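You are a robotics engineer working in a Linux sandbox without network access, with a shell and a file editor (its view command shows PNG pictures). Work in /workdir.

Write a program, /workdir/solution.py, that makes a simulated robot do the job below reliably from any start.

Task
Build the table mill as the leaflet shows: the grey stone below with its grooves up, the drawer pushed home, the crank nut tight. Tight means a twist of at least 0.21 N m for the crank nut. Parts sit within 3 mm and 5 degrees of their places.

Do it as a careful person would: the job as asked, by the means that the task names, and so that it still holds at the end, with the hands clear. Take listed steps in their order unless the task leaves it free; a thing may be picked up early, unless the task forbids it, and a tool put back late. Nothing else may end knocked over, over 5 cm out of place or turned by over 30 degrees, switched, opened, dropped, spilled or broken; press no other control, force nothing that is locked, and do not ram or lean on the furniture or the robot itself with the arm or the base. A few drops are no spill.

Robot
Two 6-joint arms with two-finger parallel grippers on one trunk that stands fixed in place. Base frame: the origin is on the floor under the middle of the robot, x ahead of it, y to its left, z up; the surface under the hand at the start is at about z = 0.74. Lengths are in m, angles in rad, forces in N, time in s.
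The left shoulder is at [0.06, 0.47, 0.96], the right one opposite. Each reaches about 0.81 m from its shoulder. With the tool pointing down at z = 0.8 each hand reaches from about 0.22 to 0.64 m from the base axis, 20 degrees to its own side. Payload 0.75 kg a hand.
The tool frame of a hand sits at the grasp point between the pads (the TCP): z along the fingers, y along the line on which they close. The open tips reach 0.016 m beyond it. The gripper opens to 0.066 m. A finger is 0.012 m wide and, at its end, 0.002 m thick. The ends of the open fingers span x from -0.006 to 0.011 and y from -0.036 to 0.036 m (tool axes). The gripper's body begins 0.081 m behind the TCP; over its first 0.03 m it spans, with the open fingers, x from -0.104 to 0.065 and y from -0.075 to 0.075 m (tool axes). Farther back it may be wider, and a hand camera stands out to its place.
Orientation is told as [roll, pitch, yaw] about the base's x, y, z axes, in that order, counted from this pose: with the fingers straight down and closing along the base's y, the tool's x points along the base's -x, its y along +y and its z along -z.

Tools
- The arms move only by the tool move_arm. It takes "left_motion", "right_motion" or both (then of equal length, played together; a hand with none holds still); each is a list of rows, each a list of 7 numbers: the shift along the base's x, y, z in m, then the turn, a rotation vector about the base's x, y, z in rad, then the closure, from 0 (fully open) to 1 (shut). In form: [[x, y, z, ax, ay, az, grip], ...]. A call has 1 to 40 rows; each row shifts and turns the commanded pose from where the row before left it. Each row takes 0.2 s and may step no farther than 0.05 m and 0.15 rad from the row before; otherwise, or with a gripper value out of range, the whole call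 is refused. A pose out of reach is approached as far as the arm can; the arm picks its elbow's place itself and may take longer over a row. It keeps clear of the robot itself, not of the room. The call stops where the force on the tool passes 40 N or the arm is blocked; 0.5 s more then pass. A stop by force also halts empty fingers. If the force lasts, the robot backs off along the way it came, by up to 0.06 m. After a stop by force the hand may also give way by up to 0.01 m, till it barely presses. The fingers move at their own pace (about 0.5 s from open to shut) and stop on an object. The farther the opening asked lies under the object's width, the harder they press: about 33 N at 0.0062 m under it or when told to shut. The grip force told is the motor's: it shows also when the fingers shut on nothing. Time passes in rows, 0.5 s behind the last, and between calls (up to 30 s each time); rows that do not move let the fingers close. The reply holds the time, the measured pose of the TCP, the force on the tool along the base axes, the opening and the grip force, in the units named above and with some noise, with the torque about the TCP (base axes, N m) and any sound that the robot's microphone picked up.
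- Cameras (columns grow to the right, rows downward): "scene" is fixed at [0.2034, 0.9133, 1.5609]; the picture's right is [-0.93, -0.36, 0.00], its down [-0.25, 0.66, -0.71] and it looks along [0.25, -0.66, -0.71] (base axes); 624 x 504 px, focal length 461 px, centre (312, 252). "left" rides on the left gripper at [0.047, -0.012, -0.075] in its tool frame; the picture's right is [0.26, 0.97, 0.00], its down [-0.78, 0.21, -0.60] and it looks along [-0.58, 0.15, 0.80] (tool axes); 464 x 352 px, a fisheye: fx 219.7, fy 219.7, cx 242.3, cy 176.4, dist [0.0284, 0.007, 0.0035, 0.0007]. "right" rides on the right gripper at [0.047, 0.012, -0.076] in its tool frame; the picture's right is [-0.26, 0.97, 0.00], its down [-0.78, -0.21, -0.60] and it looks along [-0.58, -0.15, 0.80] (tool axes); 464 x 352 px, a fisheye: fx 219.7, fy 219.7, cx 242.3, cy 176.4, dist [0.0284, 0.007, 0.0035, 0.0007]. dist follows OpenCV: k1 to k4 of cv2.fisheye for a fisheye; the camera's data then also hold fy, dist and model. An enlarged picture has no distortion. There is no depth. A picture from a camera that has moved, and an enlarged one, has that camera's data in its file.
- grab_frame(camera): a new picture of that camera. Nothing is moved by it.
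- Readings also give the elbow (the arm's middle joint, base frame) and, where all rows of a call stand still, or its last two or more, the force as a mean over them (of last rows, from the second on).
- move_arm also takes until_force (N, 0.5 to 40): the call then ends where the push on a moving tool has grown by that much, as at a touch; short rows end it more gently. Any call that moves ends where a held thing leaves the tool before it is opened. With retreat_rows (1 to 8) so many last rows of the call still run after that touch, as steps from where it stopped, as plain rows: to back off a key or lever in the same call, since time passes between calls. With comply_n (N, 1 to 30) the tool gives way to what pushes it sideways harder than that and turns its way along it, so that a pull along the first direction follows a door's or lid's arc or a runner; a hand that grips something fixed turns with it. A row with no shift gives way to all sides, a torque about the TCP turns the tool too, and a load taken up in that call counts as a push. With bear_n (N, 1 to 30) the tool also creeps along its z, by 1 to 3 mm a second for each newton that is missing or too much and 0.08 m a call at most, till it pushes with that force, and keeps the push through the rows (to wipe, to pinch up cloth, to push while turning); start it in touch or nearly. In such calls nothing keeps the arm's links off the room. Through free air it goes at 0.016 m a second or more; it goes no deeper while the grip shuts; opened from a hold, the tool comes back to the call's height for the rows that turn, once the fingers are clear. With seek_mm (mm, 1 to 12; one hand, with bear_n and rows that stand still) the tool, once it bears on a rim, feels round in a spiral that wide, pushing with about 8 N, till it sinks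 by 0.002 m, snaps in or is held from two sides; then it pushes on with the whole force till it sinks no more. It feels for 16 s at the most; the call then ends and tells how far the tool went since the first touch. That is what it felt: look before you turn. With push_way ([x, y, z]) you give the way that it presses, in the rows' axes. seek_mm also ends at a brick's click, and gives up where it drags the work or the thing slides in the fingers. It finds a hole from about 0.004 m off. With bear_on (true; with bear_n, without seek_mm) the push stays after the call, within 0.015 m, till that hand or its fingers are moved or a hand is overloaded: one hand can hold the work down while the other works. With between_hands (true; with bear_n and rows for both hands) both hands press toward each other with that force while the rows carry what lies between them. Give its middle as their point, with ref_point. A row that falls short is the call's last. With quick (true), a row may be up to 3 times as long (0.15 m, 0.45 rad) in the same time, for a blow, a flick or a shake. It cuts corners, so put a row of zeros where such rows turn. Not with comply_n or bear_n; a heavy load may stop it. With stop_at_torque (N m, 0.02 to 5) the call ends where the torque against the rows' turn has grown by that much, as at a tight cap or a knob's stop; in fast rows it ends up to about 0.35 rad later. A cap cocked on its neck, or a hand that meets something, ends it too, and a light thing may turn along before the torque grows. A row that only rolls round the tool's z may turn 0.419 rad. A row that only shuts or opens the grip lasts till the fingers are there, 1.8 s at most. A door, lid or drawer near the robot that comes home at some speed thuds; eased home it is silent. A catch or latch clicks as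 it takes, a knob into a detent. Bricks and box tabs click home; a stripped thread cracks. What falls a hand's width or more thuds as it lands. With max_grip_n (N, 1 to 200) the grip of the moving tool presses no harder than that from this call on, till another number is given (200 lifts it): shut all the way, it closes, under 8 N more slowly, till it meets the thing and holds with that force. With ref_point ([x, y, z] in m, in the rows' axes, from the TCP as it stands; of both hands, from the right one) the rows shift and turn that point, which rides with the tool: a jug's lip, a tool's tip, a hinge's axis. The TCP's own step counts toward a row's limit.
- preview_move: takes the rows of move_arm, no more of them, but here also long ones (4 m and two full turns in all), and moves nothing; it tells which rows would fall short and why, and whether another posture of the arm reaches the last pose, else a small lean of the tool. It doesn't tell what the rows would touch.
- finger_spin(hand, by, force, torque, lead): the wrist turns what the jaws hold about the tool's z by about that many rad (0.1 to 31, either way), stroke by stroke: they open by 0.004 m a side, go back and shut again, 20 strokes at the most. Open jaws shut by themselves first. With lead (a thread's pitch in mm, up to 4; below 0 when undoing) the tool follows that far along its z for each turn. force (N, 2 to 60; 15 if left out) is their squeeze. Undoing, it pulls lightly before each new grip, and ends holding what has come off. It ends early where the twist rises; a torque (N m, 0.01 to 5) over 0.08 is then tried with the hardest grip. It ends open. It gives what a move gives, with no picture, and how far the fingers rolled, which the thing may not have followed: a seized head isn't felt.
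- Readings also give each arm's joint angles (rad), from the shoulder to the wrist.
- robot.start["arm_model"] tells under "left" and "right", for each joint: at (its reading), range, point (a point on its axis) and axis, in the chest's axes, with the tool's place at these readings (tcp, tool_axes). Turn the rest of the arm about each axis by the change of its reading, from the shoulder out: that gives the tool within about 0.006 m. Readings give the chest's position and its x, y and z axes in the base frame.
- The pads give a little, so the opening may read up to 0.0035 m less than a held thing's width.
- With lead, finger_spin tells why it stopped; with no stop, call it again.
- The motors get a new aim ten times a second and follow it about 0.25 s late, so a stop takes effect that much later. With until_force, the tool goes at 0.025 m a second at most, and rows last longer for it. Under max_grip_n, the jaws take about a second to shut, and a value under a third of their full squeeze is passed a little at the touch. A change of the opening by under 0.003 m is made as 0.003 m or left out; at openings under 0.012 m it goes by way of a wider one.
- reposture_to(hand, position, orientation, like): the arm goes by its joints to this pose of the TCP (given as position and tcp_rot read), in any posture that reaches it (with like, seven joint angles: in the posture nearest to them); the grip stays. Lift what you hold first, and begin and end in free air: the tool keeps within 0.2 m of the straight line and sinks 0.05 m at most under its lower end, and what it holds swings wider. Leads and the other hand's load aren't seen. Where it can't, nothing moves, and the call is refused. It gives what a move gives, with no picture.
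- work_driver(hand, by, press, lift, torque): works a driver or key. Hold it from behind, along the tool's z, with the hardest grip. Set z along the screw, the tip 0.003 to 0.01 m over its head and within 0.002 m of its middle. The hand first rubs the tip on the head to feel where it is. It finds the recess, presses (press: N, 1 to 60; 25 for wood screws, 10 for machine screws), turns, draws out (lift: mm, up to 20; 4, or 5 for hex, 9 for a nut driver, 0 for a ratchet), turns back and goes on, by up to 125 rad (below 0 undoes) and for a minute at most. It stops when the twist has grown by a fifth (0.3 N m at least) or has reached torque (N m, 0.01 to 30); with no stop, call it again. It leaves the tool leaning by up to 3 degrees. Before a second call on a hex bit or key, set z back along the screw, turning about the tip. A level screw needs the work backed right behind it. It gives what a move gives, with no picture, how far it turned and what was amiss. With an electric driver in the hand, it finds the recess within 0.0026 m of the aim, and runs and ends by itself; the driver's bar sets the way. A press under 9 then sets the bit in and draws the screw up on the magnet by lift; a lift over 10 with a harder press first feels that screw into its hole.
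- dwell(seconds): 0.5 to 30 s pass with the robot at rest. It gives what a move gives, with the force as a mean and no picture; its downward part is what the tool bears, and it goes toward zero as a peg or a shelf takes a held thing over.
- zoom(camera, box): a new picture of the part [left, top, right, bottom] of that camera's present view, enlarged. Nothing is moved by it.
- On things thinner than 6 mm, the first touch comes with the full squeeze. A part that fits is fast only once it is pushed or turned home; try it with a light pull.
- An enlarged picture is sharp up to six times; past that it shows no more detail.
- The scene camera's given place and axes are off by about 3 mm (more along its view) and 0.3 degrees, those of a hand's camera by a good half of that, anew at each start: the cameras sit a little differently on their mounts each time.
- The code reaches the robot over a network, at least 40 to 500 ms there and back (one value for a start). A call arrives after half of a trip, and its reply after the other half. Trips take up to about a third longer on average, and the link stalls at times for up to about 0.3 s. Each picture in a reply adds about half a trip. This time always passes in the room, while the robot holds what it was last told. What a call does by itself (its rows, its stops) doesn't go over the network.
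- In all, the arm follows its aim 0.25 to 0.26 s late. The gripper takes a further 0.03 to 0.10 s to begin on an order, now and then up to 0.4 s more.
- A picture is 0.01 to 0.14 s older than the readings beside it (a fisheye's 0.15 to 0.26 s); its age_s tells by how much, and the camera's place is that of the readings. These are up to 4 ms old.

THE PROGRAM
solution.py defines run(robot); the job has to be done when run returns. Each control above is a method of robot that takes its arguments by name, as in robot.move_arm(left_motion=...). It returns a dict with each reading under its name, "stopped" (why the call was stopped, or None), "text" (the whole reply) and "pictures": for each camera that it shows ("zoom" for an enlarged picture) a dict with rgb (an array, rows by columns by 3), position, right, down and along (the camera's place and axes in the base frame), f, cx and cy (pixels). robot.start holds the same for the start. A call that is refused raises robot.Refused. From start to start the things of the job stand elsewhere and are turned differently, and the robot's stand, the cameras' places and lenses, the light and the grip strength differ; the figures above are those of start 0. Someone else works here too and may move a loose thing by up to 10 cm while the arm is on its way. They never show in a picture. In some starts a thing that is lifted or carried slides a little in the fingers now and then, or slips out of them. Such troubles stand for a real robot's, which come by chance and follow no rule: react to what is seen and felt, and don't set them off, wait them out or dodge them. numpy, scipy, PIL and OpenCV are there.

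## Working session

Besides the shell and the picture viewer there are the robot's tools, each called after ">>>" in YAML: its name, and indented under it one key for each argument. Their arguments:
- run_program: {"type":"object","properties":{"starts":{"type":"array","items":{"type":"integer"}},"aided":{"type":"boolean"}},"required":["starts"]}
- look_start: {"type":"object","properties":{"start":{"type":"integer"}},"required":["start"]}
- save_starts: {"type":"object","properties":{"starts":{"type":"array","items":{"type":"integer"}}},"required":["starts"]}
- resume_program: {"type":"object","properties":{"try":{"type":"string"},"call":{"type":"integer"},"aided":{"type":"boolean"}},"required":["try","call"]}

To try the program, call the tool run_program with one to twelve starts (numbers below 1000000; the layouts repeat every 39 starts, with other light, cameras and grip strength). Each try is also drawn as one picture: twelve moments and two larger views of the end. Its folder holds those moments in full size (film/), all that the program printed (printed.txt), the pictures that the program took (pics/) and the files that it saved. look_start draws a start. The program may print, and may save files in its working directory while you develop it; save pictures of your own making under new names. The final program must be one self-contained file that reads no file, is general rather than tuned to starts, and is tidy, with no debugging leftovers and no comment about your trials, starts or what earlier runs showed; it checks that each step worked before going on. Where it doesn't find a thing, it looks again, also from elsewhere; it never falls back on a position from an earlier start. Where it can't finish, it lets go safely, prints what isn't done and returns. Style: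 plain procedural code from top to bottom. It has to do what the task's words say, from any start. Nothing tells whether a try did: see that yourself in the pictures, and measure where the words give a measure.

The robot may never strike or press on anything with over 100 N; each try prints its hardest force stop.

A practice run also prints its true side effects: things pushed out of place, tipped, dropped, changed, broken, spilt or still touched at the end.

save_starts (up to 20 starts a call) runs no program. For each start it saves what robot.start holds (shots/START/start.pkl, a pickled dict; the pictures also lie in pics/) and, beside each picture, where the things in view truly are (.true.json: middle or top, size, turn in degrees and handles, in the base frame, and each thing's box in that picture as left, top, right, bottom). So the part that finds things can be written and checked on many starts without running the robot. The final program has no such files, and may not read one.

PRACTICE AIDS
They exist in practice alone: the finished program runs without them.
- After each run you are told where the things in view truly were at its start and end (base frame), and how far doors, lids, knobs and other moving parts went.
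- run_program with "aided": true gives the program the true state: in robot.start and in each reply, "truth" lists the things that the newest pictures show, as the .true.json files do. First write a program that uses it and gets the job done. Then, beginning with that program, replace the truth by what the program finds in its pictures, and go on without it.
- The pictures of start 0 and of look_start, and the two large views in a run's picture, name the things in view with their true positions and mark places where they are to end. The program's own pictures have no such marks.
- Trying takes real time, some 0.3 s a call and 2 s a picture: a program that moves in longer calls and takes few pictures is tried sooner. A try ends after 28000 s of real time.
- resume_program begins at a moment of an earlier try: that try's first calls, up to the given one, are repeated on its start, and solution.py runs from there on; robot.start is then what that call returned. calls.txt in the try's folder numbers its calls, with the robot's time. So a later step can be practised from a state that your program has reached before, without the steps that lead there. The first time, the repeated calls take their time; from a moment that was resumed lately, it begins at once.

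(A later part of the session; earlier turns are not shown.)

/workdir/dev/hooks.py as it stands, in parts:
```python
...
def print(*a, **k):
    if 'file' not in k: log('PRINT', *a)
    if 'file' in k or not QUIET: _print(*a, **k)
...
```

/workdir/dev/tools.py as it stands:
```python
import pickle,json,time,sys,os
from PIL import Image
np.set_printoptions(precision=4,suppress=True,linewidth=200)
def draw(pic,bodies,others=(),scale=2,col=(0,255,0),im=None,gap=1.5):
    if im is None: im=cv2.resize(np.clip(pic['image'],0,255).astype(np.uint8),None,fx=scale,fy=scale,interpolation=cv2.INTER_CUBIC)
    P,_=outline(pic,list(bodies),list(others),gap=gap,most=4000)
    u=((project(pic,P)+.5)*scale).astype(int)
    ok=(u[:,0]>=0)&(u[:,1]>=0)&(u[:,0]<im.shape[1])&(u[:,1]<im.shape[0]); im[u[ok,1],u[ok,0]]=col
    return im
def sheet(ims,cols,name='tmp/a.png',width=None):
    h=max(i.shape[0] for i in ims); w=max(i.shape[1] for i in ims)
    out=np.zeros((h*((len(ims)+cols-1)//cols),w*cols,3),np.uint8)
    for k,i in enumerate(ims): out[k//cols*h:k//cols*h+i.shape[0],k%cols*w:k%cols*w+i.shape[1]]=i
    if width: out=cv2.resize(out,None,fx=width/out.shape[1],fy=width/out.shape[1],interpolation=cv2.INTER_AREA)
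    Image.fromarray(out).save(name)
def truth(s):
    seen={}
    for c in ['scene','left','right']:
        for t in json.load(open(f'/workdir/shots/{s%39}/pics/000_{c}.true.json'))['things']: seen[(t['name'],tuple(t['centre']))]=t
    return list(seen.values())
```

View /workdir/runs/030_start0/film.png

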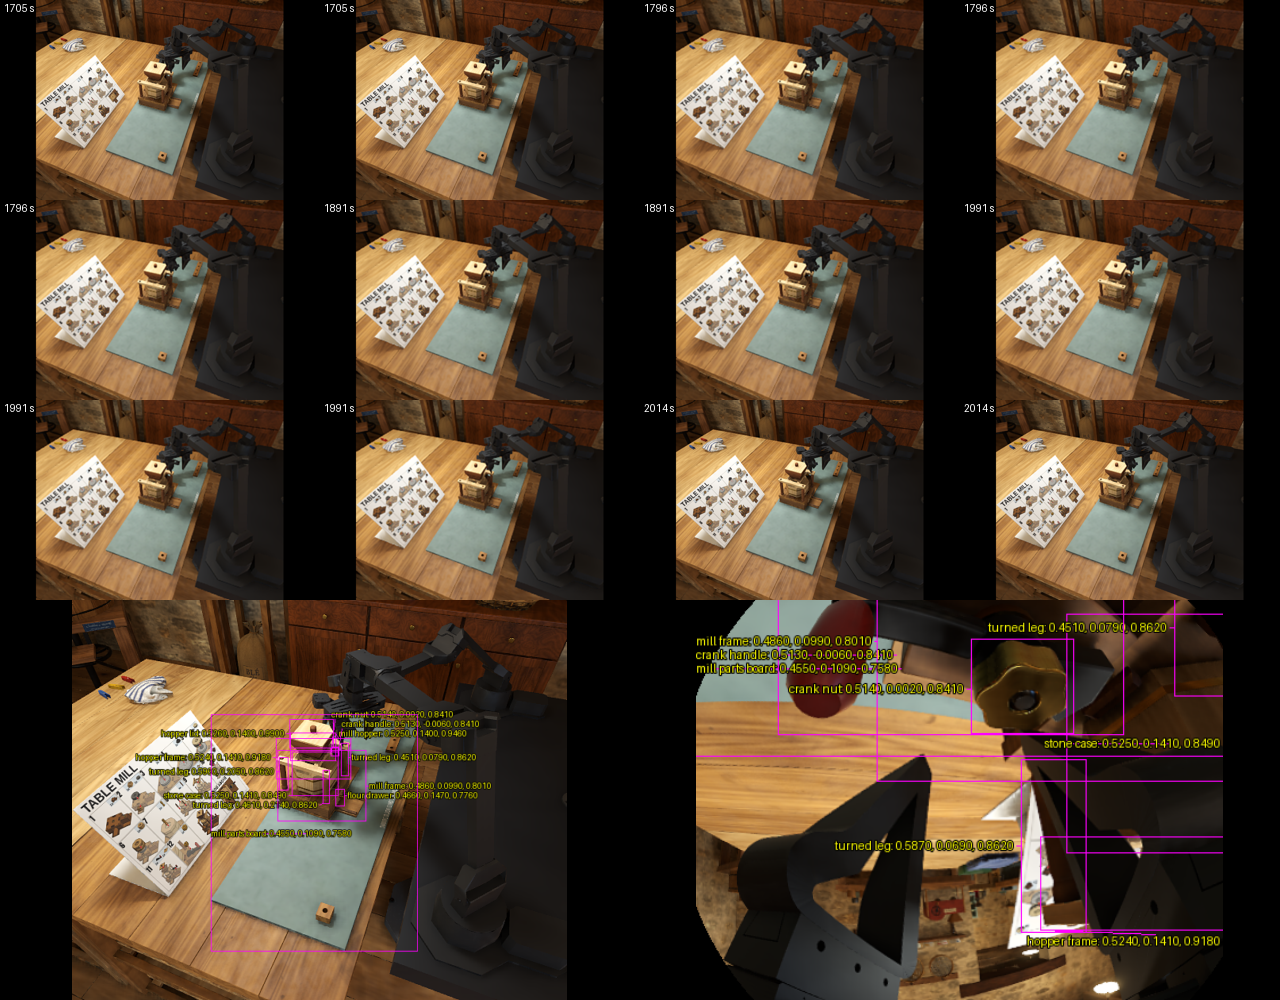

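```bash
cd /workdir; for r in 020 023 024 025 027; do echo == $r; grep -E "PRINT|Setback|check_base" runs/${r}_start0/log.txt | cut -c1-130; done
```

```text
== 020
[71 145 37]   PRINT drawer on seat [1.5 -0.9 0.2 -1.2 -5.3 -3.9]
[82 157 37]   PRINT drawer let go True [0.5 0.1 0.1 1.8 -4.4 -5.7]
== 023
[99 188 2]  PRINT drawer pushed 7.8 [-3 -0.5 3.7 0.1 0 0]
[103 193 2]  check_base 0.71/700 [0.1 -0.1 -0.5]
[106 193 2]  PRINT drawer True [-57.7 0.8 8.4]
[147 256 11]   PRINT bed on seat [1.8 -0.7 4.1 -7.8 -4.4 -18.9]
[166 274 12]   PRINT bed on seat [1.3 0.2 3.5 -10.5 -11.4 -16.6]
[187 296 12]   PRINT bed on seat [1.5 -1.7 4.6 -18.5 -14 -35.9]
[202 310 13]   PRINT bed on seat [0.8 0.6 -0.6 -4.7 -2.9 -17.5]
[213 322 14]   PRINT bed let go True [-0.7 1.3 -0.6 1.8 -2.6 -5.4]
[214 322 14] check_base 0.67/700 [0.1 0 -0.2]
[257 384 19]   PRINT spindle on seat [0.1 -0.2 -1 26.8 10.7 -0.6]
[271 399 20]   PRINT spindle let go True [-1 0.9 0.3 9.6 10 -0.5]
[272 399 20] check_base 0.70/700 [0 0 0.3]
[314 459 26]   PRINT rynd on seat [3 -0.8 0.6 -17.5 -10 -19.1]
[325 472 26]   PRINT rynd let go True [1.6 0.6 0.2 -1.2 0.3 -8.5]
[326 472 26] check_base 0.68/700 [0 0 -0.1]
[366 524 31]   PRINT runner on seat [2.2 -1.1 -0.4 -4.7 -0.7 -6.4]
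[377 536 32]   PRINT runner let go True [2.8 -1.9 -0.4 0.6 -4.4 -24.5]
[378 536 32] check_base 0.67/700 [0 -0.1 -0.3]
[418 583 35]   PRINT case on seat [2 -0.2 0.8 -5.2 0.9 0.1]
[429 595 35]   PRINT case let go True [1.2 0.1 0.1 1.9 -2.1 -3.7]
[480 658 39]   PRINT case on seat [-0.7 -0.5 0 3.6 1.3 -4.6]
[490 669 40]   PRINT case let go True [1.1 -0.6 0.2 2.2 -2.9 -0.7]
[491 669 40] check_base 0.70/700 [0.1 -0.1 0.1]
[536 732 44]   PRINT damsel on seat [1.2 -0.3 0.3 -6.5 -3.3 -20.6]
[546 743 45]   PRINT damsel let go True [3 -0.9 0.3 -0.9 1.5 -22]
[547 743 45] check_base 0.69/700 [0 0 0]
== 024
[587 804 5]   PRINT leg1 on seat [0.4 -0.1 -0.6 -6.1 0.7 -28.2]
[598 816 5]   PRINT leg1 let go True [0.5 -0.1 -0.5 1 -0.3 -42]
[599 816 5] check_base 0.71/700 [0 0 -0.3]
[641 876 9]   PRINT leg2 on seat [0.3 0 -0.2 -3.7 20.9 -21]
[652 888 9]   PRINT leg2 let go True [0.8 0.5 -0.4 -2.5 -4.8 -10.9]
[653 888 10] check_base 0.71/700 [0.1 0 -0.8]
[692 950 22]   PRINT leg3 on seat [0.6 2.9 14.6 26.2 -19.2 -32.6]
[713 974 26]   PRINT leg3 on seat [-0.4 0.1 -0.3 -3.9 -1 -33.3]
[724 989 26]   PRINT leg3 let go True [0.4 -0.1 -0.5 1.2 1.4 -43.1]
[725 989 26] check_base 0.71/700 [0 0 0.2]
== 025
[765 1046 11]   PRINT leg3 on seat [-0.6 -0.4 1.1 -28.1 -28.2 7.2]
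[775 1059 11]   PRINT leg3 let go True [0.3 1 0.8 2.5 0.7 -28.9]
[817 1120 15]   PRINT leg3 on seat [0.2 0.5 0.4 6.7 18.3 -5.5]
[827 1131 15]   PRINT leg3 let go True [0.4 0.1 0.3 2 0.3 -12.8]
[828 1131 16] check_base 0.70/700 [0.1 0 0]
[896 1234 27]   PRINT frame on seat [1 0.3 0.8 -3.2 3.4 -11.2]
[906 1247 28]   PRINT frame let go True [0.6 0.3 0.5 0.1 -0.7 -9.9]
[907 1247 28] check_base 0.69/700 [0 0 0]
[974 1344 37]   PRINT hopper on seat [0.4 -0.1 0.6 0.4 -0.2 -14.1]
[984 1356 39]   PRINT hopper let go True [-1 -1 0.9 0.6 2.4 -11.3]
[985 1356 39] check_base 0.66/700 [-0.1 -0.1 0.3]
[1004 1399 46]   ! Setback the left arm stopped: out of reach
[1004 1399 46]  ! Setback the left arm stopped: out of reach
[1004 1399 46] PRINT the left arm stopped: out of reach
[1035 1454 54]   PRINT crank on seat [0.5 -0.1 0.8 9.6 25.2 -1]
[1046 1466 56]   PRINT crank let go True [0.4 -0.1 0.6 -3.8 -2.7 3.1]
[1047 1466 57] check_base 0.67/700 [0 0.1 0.8]
[1086 1524 61]   PRINT lid on seat [0.2 0 1.9 8.3 5.1 13.8]
[1097 1536 61]   PRINT lid let go True [1.8 -0.2 1.5 -0.7 1.8 10.4]
[1098 1536 62] check_base 0.64/700 [0.1 -0.1 -0.2]
== 027
```

```bash
cd /workdir; grep -n "" runs/025_start0/log.txt | sed -n '/mount hopper/,/mount crank/p' | cut -d: -f2- | cut -c1-150 | grep -v calibrate
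```

```text
[907 1247 28] > mount hopper 0.017 0.014
[907 1247 29]  plan_fetching (0) hopper 5.0 right tilt 30 camz -0.5 w 4.0 at [-2.8 -46 74.9]
[907 1247 29]  > take hopper
[908 1254 29]   travel (1) right [2.4 1.7 3.3 -1.2 -11.8 -5.5]
[909 1254 29]   measure hopper True score 0.67 r:0.67/300 moved [0.8 -1.5 -0.6 -2.7 -3.3 -2.8]
[910 1255 29]   settle (1) right [1.2 0 0.4 -5.8 -11.6 -7]
[912 1258 29]   slide (2) right left -0.1 [-0.4 1.6 0.2 -2.1 -10.7 -6.6] [-13 -7.8 0.8]
[913 1258 30]   measure hopper True score 0.65 r:0.66/300 moved [-0.1 0 0.2 2.6 2.4 1.2]
[913 1258 30]   settle (0) right [-0.2 1.5 -2.2 1 -8.2 -6.8]
[916 1263 30]   slide (3) right left -2.0 [1.1 0.2 2.3 -0.1 -6.5 -2.3] [-10.5 -6.1 1.1]
[917 1264 30]   settle (1) right [0.4 -0.2 0.5 0.9 -8.3 -2.7]
[918 1265 30]   set_opening (1) right 0.0 -> 2.9
[925 1275 30]   slide (7) right left -0.2 [-0.6 0.4 -0.2 11 -32 -8.1] [-2 -0.8 -5.2]
[926 1275 30]   measure hopper True score 0.61 r:0.61/300 moved [-0.5 -0.9 0.3 -7.8 -3.7 -1.5]
[926 1275 31]  > hand_over right
[927 1282 31]   travel (1) right [-7.8 -4.3 -17.3 5 -7.1 -8.2]
[928 1284 31]   settle (1) right [1.6 1.6 -1 4.2 -7.1 -6.1]
[929 1284 32]   measure hopper True score 0.62 r:0.64/300 moved [-0.1 0 0 -0.3 1.8 2.5]
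[930 1292 33]   travel (1) left [-0.1 0.1 8.5 -7.9 -24.4 7.1]
[932 1292 33]   measure hopper True score 0.68 l:0.60/300 s:0.77/300 moved [-1 2.7 -0.2 1.8 6.8 7.6]
[933 1294 33]   settle (1) left [0 0 0.9 -10.3 -0.7 4.9]
[935 1296 33]   slide (2) left left -1.1 [0.3 -0.1 1.2 12 12.1 8.6] [0.4 -0.6 3.6]
[936 1296 33]   measure hopper True score 0.68 l:0.68/300 moved [0.2 0.2 0.6 -0.1 2 -2.4]
[936 1296 33]   settle (0) left [-0.7 -0.9 0.1 12.6 11.7 6.1]
[939 1301 33]   slide (3) left left 0.3 [0 0.8 -0.6 8.6 8.7 14] [-1.4 2 1.6]
[939 1301 33]   settle (0) left [0 0.8 -0.6 8.6 8.7 14]
[940 1302 33]   set_opening (1) left 0.0 -> 3.2
[942 1305 33]   relax (2) right [3 3.1 1.9]
[943 1306 33]   set_opening (1) right 14.9 -> 15.1
[945 1308 33]   slide (2) right left 1.1 [-0.9 -0.8 0.9 13.7 -12 -14.4] [-2.8 -2.2 -4.9]
[947 1312 33]   slide (2) right left 0.5 [-1.8 -0.6 0.2 17 -16.6 -16.2] [-0.9 1.2 -4.5]
[949 1312 34]   measure hopper True score 0.65 l:0.64/300 r:0.65/300 moved [-0.2 -1.5 -0.6 14.3 -9.2 -14.3]
[949 1312 34]  > set_down left 0.017 0.014
[950 1321 34]   travel (1) left [3.1 4.4 -1.5 3.7 30.2 20.4]
[951 1324 34]   travel (1) right [6.6 2 10.7 31 -27.2 18.1]
[954 1324 35]   measure hopper True score 0.68 l:0.61/300 r:0.64/265 s:0.75/300 moved [-1.5 -0.2 0.8 0.2 -7.7 1.1]
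[955 1327 35]   settle (1) left [1.5 -0.4 -1.1 -2 -5.3 4.2]
[957 1330 35]   slide (2) left left 0.1 [-0.8 1.2 -0.2 4.7 -0.3 10.6] [0.4 -0.4 2.7]
[960 1330 35]   measure hopper True score 0.71 l:0.66/300 r:0.72/227 s:0.76/300 moved [0.5 0.1 0 -0.5 -3.3 0]
[962 1333 35]   settle (2) left [1.1 -0.6 -1.2 0.8 -1.5 0.7]
[964 1335 35]   slide (2) left left 0.2 [0.8 1.1 -0.2 0.4 0 10.4] [1 -2.8 1.5]
[965 1336 35]   settle (1) left [-0.3 -0.1 0.3 0.1 -0.5 12.8]
[971 1344 35]   slide (6) left left 4.7 [-1.7 0.8 -4.7 9.8 32.3 20.5] [5.8 -5.2 8.3]
[974 1344 36]   measure hopper True score 0.67 l:0.62/300 r:0.48/207 s:0.77/300 moved [-1.1 0.5 0.5 10.8 29 6.6]
[974 1344 37]   PRINT hopper on seat [0.4 -0.1 0.6 0.4 -0.2 -14.1]
[976 1350 37]   relax (2) left [0.5 0.5 -1]
[977 1351 37]   set_opening (1) left 14.2 -> 14.0
[979 1353 37]   slide (2) left left 0.5 [-0.7 0.3 0.2 -15.9 -6.7 0.5] [0.6 -1 -4.1]
[981 1356 37]   slide (2) left left -0.6 [0.2 -0.6 -0.6 -12.4 -2.4 -6.1] [1.4 -1.4 -3.7]
[984 1356 39]   measure hopper True score 0.70 l:0.70/300 r:0.38/215 s:0.79/300 moved [0.2 4 -2.1 -0.9 12.5 19.2]
[984 1356 39]   PRINT hopper let go True [-1 -1 0.9 0.6 2.4 -11.3]
[985 1356 39] check_base 0.66/700 [-0.1 -0.1 0.3]
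[985 1356 39] > mount crank 0.032 0.032
```

```bash
cd /workdir; cat runs/0{12,17,18,19,20,23,24,25,27}_start*/log.txt 2>/dev/null | grep -E " measure " | awk '{for(i=1;i<=NF;i++) if($i=="measure"){n=$(i+1); sub(/[1-4]$/,"",n); print n, $(i+2), $(i+4)}}' | python3 -c "
import sys,collections,numpy as np
d=collections.defaultdict(list)
for l in sys.stdin:
    n,ok,s=l.split(); d[n].append(float(s))
for n,v in d.items(): print(n,len(v),np.percentile(v,[0,5,25,50,100]).round(2))"; sed -n 1,75p runs/020_start5/log.txt | grep -v calibrate | cut -c1-170; cat dev/env2.py
```

```text
drawer 29 [0.54 0.59 0.64 0.67 0.75]
bed 43 [0.62 0.63 0.66 0.68 0.79]
spindle 29 [0.41 0.51 0.58 0.61 0.67]
rynd 29 [0.09 0.33 0.73 0.77 0.85]
runner 11 [0.58 0.6  0.64 0.68 0.87]
case 18 [0.59 0.6  0.67 0.7  0.87]
damsel 11 [0.55 0.56 0.6  0.62 0.65]
leg 53 [0.55 0.57 0.62 0.68 0.8 ]
frame 15 [0.64 0.64 0.66 0.69 0.85]
hopper 15 [0.61 0.62 0.66 0.68 0.71]
crank 11 [0.55 0.56 0.57 0.6  0.67]
lid 11 [0.67 0.67 0.69 0.69 0.77]
nut 11 [0.6  0.62 0.66 0.7  0.76]
[0 0 0] > survey
[11 6 23]  finds bed True 0.61@[601. 337.] 0.51@[412. 331.] 0.30@[449. -54.] 0.27@[416. 149.] 0.27@[409. 351.]
[11 6 23]  finds case True 0.72@[578. 514.] 0.71@[578. 515.] 0.71@[578. 514.] 0.24@[561. 560.] 0.19@[469. -72.]
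[11 6 23]  finds crank True 0.60@[312. 337.] 0.60@[312. 337.] 0.30@[283. 115.] 0.27@[282. 88.] 0.26@[283. 139.]
[11 6 23]  finds damsel True 0.50@[289. 538.] 0.33@[288. 172.] 0.31@[288. 188.] 0.30@[286. 149.] 0.29@[ 454. -101.]
[11 6 23]  finds drawer True 0.72@[ 322. -100.] 0.72@[ 322. -101.] 0.68@[309. -93.] 0.44@[402. 184.] 0.43@[ 223. -182.]
[11 6 23]  finds frame True 0.56@[ 539. -263.] 0.55@[ 539. -263.] 0.52@[ 539. -263.] 0.24@[ 569. -197.] 0.22@[471. -63.]
[11 6 23]  finds hopper True 0.70@[ 562. -104.] 0.68@[ 562. -104.] 0.67@[ 562. -104.] 0.32@[443. 30.] 0.29@[441. 29.]
[11 6 23]  finds lid True 0.79@[452. -75.] 0.73@[452. -74.] 0.72@[452. -74.] 0.49@[ 577. -220.] 0.49@[ 577. -220.]
[11 6 23]  finds nut True 0.61@[357. 26.] 0.59@[357. 26.] 0.58@[357. 25.] 0.33@[ 465. -189.] 0.30@[296. 467.]
[11 6 23]  finds runner True 0.75@[412. 337.] 0.41@[599. 344.] 0.27@[448. -46.] 0.24@[416. 159.] 0.24@[605. 321.]
[11 6 23]  finds rynd True 0.57@[294. 463.] 0.33@[345. 523.] 0.28@[355. 17.] 0.25@[571. 347.] 0.25@[633. 348.]
[12 35 23]  travel (1) left [3.1 2.6 -2.2 -2 4 10.8]
[14 39 23]  travel (1) left [3.1 -2.2 9.2 -23.3 -26 -2.3]
[16 44 23]  travel (1) left [-2.9 -2.8 2 22.1 -3.8 -5.5]
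[18 47 23]  travel (1) left [0 -0.2 1.4 0.2 -11.7 -3.9]
[20 49 24]  travel (1) left [-0.6 -1.3 -5.9 7.2 -1.1 5]
[22 55 26]  travel (1) left [-1.7 -0.8 -0.5 15.4 23.4 -2.7]
[23 60 27]  travel (1) right [3 -2 -2 1.9 8 -16.8]
[25 64 27]  travel (1) right [2.7 -0.1 9.6 26.2 -9.7 -1.8]
[27 69 27]  travel (1) right [-2.6 1.5 1.7 -25 -25.2 -3.9]
[29 72 27]  travel (1) right [0.4 1.2 2.4 14.7 -14 11.7]
[31 74 27]  travel (1) right [-4.1 -1.1 -5.9 3.7 3.9 -2]
[33 80 29]  travel (1) right [-3.4 -1.4 1 -28.5 6.7 5.3]
[33 80 29]  measure drawer True score 0.71 s:0.80/253 s:0.78/219 s:0.80/189 l:0.67/126 moved [0 0.4 0.2 0.1 2 -5.5]
[33 80 29]  measure bed True score 0.71 s:0.72/202 s:0.74/244 s:0.72/208 l:0.60/149 moved [0.3 -1.1 -0.9 -0.9 -0.4 0]
[33 80 29]  measure spindle True score 0.62 s:0.65/44 s:0.69/38 l:0.63/24 l:0.25/13 moved [-0.4 1 0.3 -0.4 0.8 0]
[33 80 30]  measure rynd True score 0.72 s:0.70/166 s:0.70/140 l:0.79/126 l:0.67/112 moved [0.1 -0.1 -0.1 1.8 1.2 0]
[33 80 30]  measure runner True score 0.87 s:0.88/282 s:0.89/240 s:0.91/242 s:0.92/166 moved [0 -0.2 -0.2 -1.1 -0.9 0]
[33 80 30]  measure case True score 0.75 s:0.78/300 s:0.78/300 s:0.76/300 l:0.58/300 moved [-0.1 0.4 0.3 1.8 0.3 2.1]
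[33 80 30]  measure damsel True score 0.60 s:0.58/98 l:0.63/63 l:0.51/21 moved [0 0.6 0.5 0 0.3 0]
[33 80 30]  measure leg1 True score 0.66 s:0.68/131 s:0.69/112 r:0.53/72 moved [-0.2 -0.4 0.3 -2.9 2.1 0]
[33 80 30]  measure leg2 True score 0.57 s:0.64/68 s:0.61/58 r:0.55/56 r:0.47/68 moved [-0.3 -0.4 0.1 1.9 2.5 0]
[33 80 30]  measure leg3 True score 0.55 s:0.53/62 s:0.50/56 r:0.69/74 r:0.48/59 moved [-0.1 -0.3 0.3 0.5 0.9 0]
[33 80 31]  measure leg4 True score 0.62 s:0.55/53 s:0.64/25 r:0.67/78 moved [-0.1 -0.2 0.4 -2.1 0.8 0]
[33 80 31]  measure frame True score 0.74 s:0.80/300 s:0.78/300 s:0.82/300 s:0.79/300 moved [0 -0.2 0 0.6 -2.1 1.5]
[33 80 31]  measure hopper True score 0.68 s:0.78/300 s:0.73/300 s:0.67/134 s:0.76/300 moved [0 -0.2 -0.1 0.1 -0.5 0.9]
[33 80 31]  measure crank True score 0.64 s:0.67/200 s:0.67/170 l:0.54/136 moved [0.1 1.3 1.1 1.5 2.6 -2]
[33 80 32]  measure lid True score 0.77 s:0.79/264 s:0.79/231 s:0.78/196 s:0.77/268 moved [0 1 0.6 -0.2 0.3 2.6]
[33 80 32]  measure nut True score 0.70 s:0.78/89 s:0.75/76 s:0.74/65 s:0.69/54 moved [-0.1 -0.7 -0.5 -0.4 2.7 -15.8]
[33 80 32] > mount drawer 0.008 0.008
[33 80 33]  plan_fetching (0) drawer 3.4 left tilt 23 camz -0.38 w 4.0 at [-3.5 -24 36.2]
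[33 80 33]  > take drawer
[34 89 33]   travel (1) left [6.1 -8.2 18.1 -34.1 -1.5 9.7]
[36 89 33]   measure drawer True score 0.67 l:0.63/300 s:0.71/300 moved [0 0.2 0.1 0.1 -2.3 -12.6]
[37 91 34]   settle (1) left [1.9 -1.5 3.4 -5 -1.4 -8.7]
[39 94 34]   slide (2) left left -0.9 [0.9 0.6 1.2 0.4 0.5 -7.3] [-5.8 10.6 1.8]
[40 94 34]   measure drawer True score 0.68 l:0.67/300 moved [0.2 -0.3 -0.5 -3.5 -3.7 -2.6]
[41 95 34]   settle (1) left [-0.7 0.5 -2.4 4.8 -2.5 -10.5]
[45 99 34]   slide (4) left left -0.6 [-0.6 -0.5 0.6 1.7 -2.4 -7] [1.2 -3.9 1.3]
[45 99 34]   settle (0) left [-0.6 -0.5 0.6 1.7 -2.4 -7]
[46 100 34]   set_opening (1) left 0.0 -> 2.9
[51 106 34]   slide (5) left left -0.4 [-0.1 -0.2 -0.4 -30.4 -10.8 -1.5] [0.5 0 -5]
[53 106 34]   measure drawer True score 0.54 l:0.58/300 s:0.49/300 moved [-0.9 0.5 1.1 1.3 -1.6 12.5]
[53 106 34]  > set_down left 0.008 0.008
[53 106 36]   ! Setback no clear way for the right arm
[53 106 36]  ! Setback no clear way for the right arm
[53 106 36] PRINT no clear way for the right arm
[53 106 36] > mount drawer 0.008 0.008
[53 106 36]  > set_down left 0.008 0.008
import glob
for _f in sorted(glob.glob('/workdir/src/*.py'))+['/workdir/dev/tools.py']: exec(compile(open(_f).read(),_f,'exec'))
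```

```bash
cd /workdir; grep -n "^\[100[2-6] " runs/025_start0/log.txt | cut -c1-420; grep -n "left crank" runs/025_start0/joints.txt | sed -n 5,9p | cut -c1-140; grep -E "NUT|set_open|arc" runs/028_start0/log.txt | cut -c1-110 | head -24; python3 - <<'EOF'
import pickle
s=pickle.load(open('/workdir/shots/0/start.pkl','rb'))
print(s['arm_model']['left']['range'], s['arm_model']['left']['at'])
EOF
```

```text
243:[1002 1387 44]   measure crank True score 0.59 l:0.40/117 s:0.65/300 moved [-0.1 0.6 0 -19.3 2 -6.7]
244:[1002 1387 44]  > set_down left 0.032 0.032
245:[1003 1395 45]   travel (1) right [3.9 -5.8 -14.1 -56.9 -14.1 -29.7]
246:[1004 1399 46]   REPLY None ['left hand out of reach, approached as far as the arm can: row 14 (row 14: joint 5 at its end (1 is at the shoulder); short by 0.019 m and 0.035 rad)']
247:[1004 1399 46]   ! Setback the left arm stopped: out of reach
248:[1004 1399 46]  ! Setback the left arm stopped: out of reach
249:[1004 1399 46] PRINT the left arm stopped: out of reach
250:[1004 1399 46] > mount crank 0.032 0.032
251:[1004 1399 46]  > set_down left 0.032 0.032
252:[1006 1415 47]   travel (2) left [4.1 -2.9 16.2 -18.6 -61.5 -1.2]
194:left crank -0.0544 0.1033 1.7734 0.4193 2.1872 0.8785 -0.0544 0.1033 1.7734 0.4193 2.1872 0.8785 0.0 0.0 0.0 0.0 0.0 0.0 -0.1 0.2 -6.1 0
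195:left crank -0.9385 0.9068 0.8225 0.4964 0.8923 2.2162 -0.9416 0.8964 0.8334 0.5609 0.8642 2.1737 0.0038 0.011 -0.005 -0.0025 0.0018 0.00
197:left crank -0.9397 0.9054 0.837 0.5285 0.8563 2.2042 -0.9522 0.8594 0.8647 0.6072 0.828 2.1367 -0.0038 -0.011 0.005 0.0025 -0.0018 -0.00
198:left crank -0.9407 0.9041 0.8104 0.5376 0.8807 2.1851 -0.947 0.859 0.8343 0.6093 0.8453 2.1278 0.0008 -0.011 -0.005 0.0025 0.0018 -0.003
199:left crank -0.9403 0.9056 0.839 0.5593 0.8399 2.1524 -0.945 0.8668 0.8775 0.6356 0.8028 2.0895 0.0008 -0.011 -0.005 0.0025 0.0018 -0.003
[1146 1606 0] set_opening (1) right 24.0 -> 25.6
[1147 1608 0] arc 35 [-1.6 -0.9 1.4 -21.5 18.9 -14.2] [-5.8 -9.3 -1.1 19 2 16] 25.6
[1148 1609 0] set_opening (1) right 39.0 -> 38.9
[1149 1611 0] arc 80 [4.1 1.6 0.6 10.9 -27.9 -0.3] [-15.2 -12.9 0.5 -3 -7 -12] 38.9
[1151 1611 1] NUT 0 True [0.1 -139.6 88] yaw -21.6 lean 0.3 w 38.9 [-15.2 -12.9 0.5 -3 -7 -12]
[1153 1615 1] set_opening (1) right 24.0 -> 28.1
[1154 1617 1] arc 35 [-2.3 -2 0.1 -28.5 29.2 -24.3] [2.4 0.4 -3.4 17 -10 15] 25.9
[1155 1618 1] set_opening (1) right 39.0 -> 38.9
[1156 1621 1] arc 80 [3.6 2.5 -1.4 6.7 -20.4 0.4] [-13.2 -11.3 -0.2 1 -4 -12] 38.9
[1158 1621 1] NUT 1 True [0 -139.8 87.9] yaw -81.0 lean 0.4 w 38.9 [-13.2 -11.3 -0.2 1 -4 -12]
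[1160 1624 1] set_opening (1) right 24.0 -> 28.4
[1161 1627 1] arc 35 [-2.9 -2.2 0.8 -24.9 22.8 -13.9] [5.5 6 -1.6 -1 11 12] 25.6
[1162 1628 1] set_opening (1) right 39.0 -> 38.9
[1163 1630 1] arc 80 [4.4 0.6 -2.3 11.6 -21.6 -7.7] [-5.1 -2.8 2.1 -14 7 -8] 38.9
[1165 1630 1] NUT 2 True [0 -139.9 87.6] yaw -140.1 lean 0.5 w 38.9 [-5.1 -2.8 2.1 -14 7 -8]
[1167 1634 1] set_opening (1) right 24.0 -> 28.4
[1168 1637 1] arc 35 [-2.5 -2 1.6 -23.7 17.4 -19.6] [3.9 2.7 -2.3 -6 12 8] 25.6
[1169 1638 1] set_opening (1) right 39.0 -> 38.5
[1170 1640 1] arc 80 [4.7 2 -2.8 15.7 -22.9 -6.1] [-13.7 -11.1 1.3 0 -5 -13] 38.9
[1172 1640 2] NUT 3 True [-0.1 -140 87.4] yaw 159.1 lean 0.5 w 38.9 [-13.7 -11.1 1.3 0 -5 -13]
[1175 1645 2] set_opening (1) right 24.0 -> 28.1
[1176 1648 2] arc 35 [-2.4 -2.2 1.1 -23.6 17.4 -14.7] [-2.2 -4.9 -2.8 14 6 15] 25.6
[1177 1649 2] set_opening (1) right 39.0 -> 38.5
[1178 1651 2] arc 80 [4.4 0.4 -4.8 11.8 -21.5 -10.9] [-14.2 -11.4 -0.2 1 -5 -12] 38.5
[[-3.05433, 3.05433], [-1.81514, 1.22173], [0.0, 0.0], [0.03491, 3.10669], [-3.05433, 3.05433], [-1.8326, 2.19911], [-3.05433, 3.05433]] [0.70564, 0.12514, 0.0, 1.46136, 0.00367, 1.57551, 0.70075]
```

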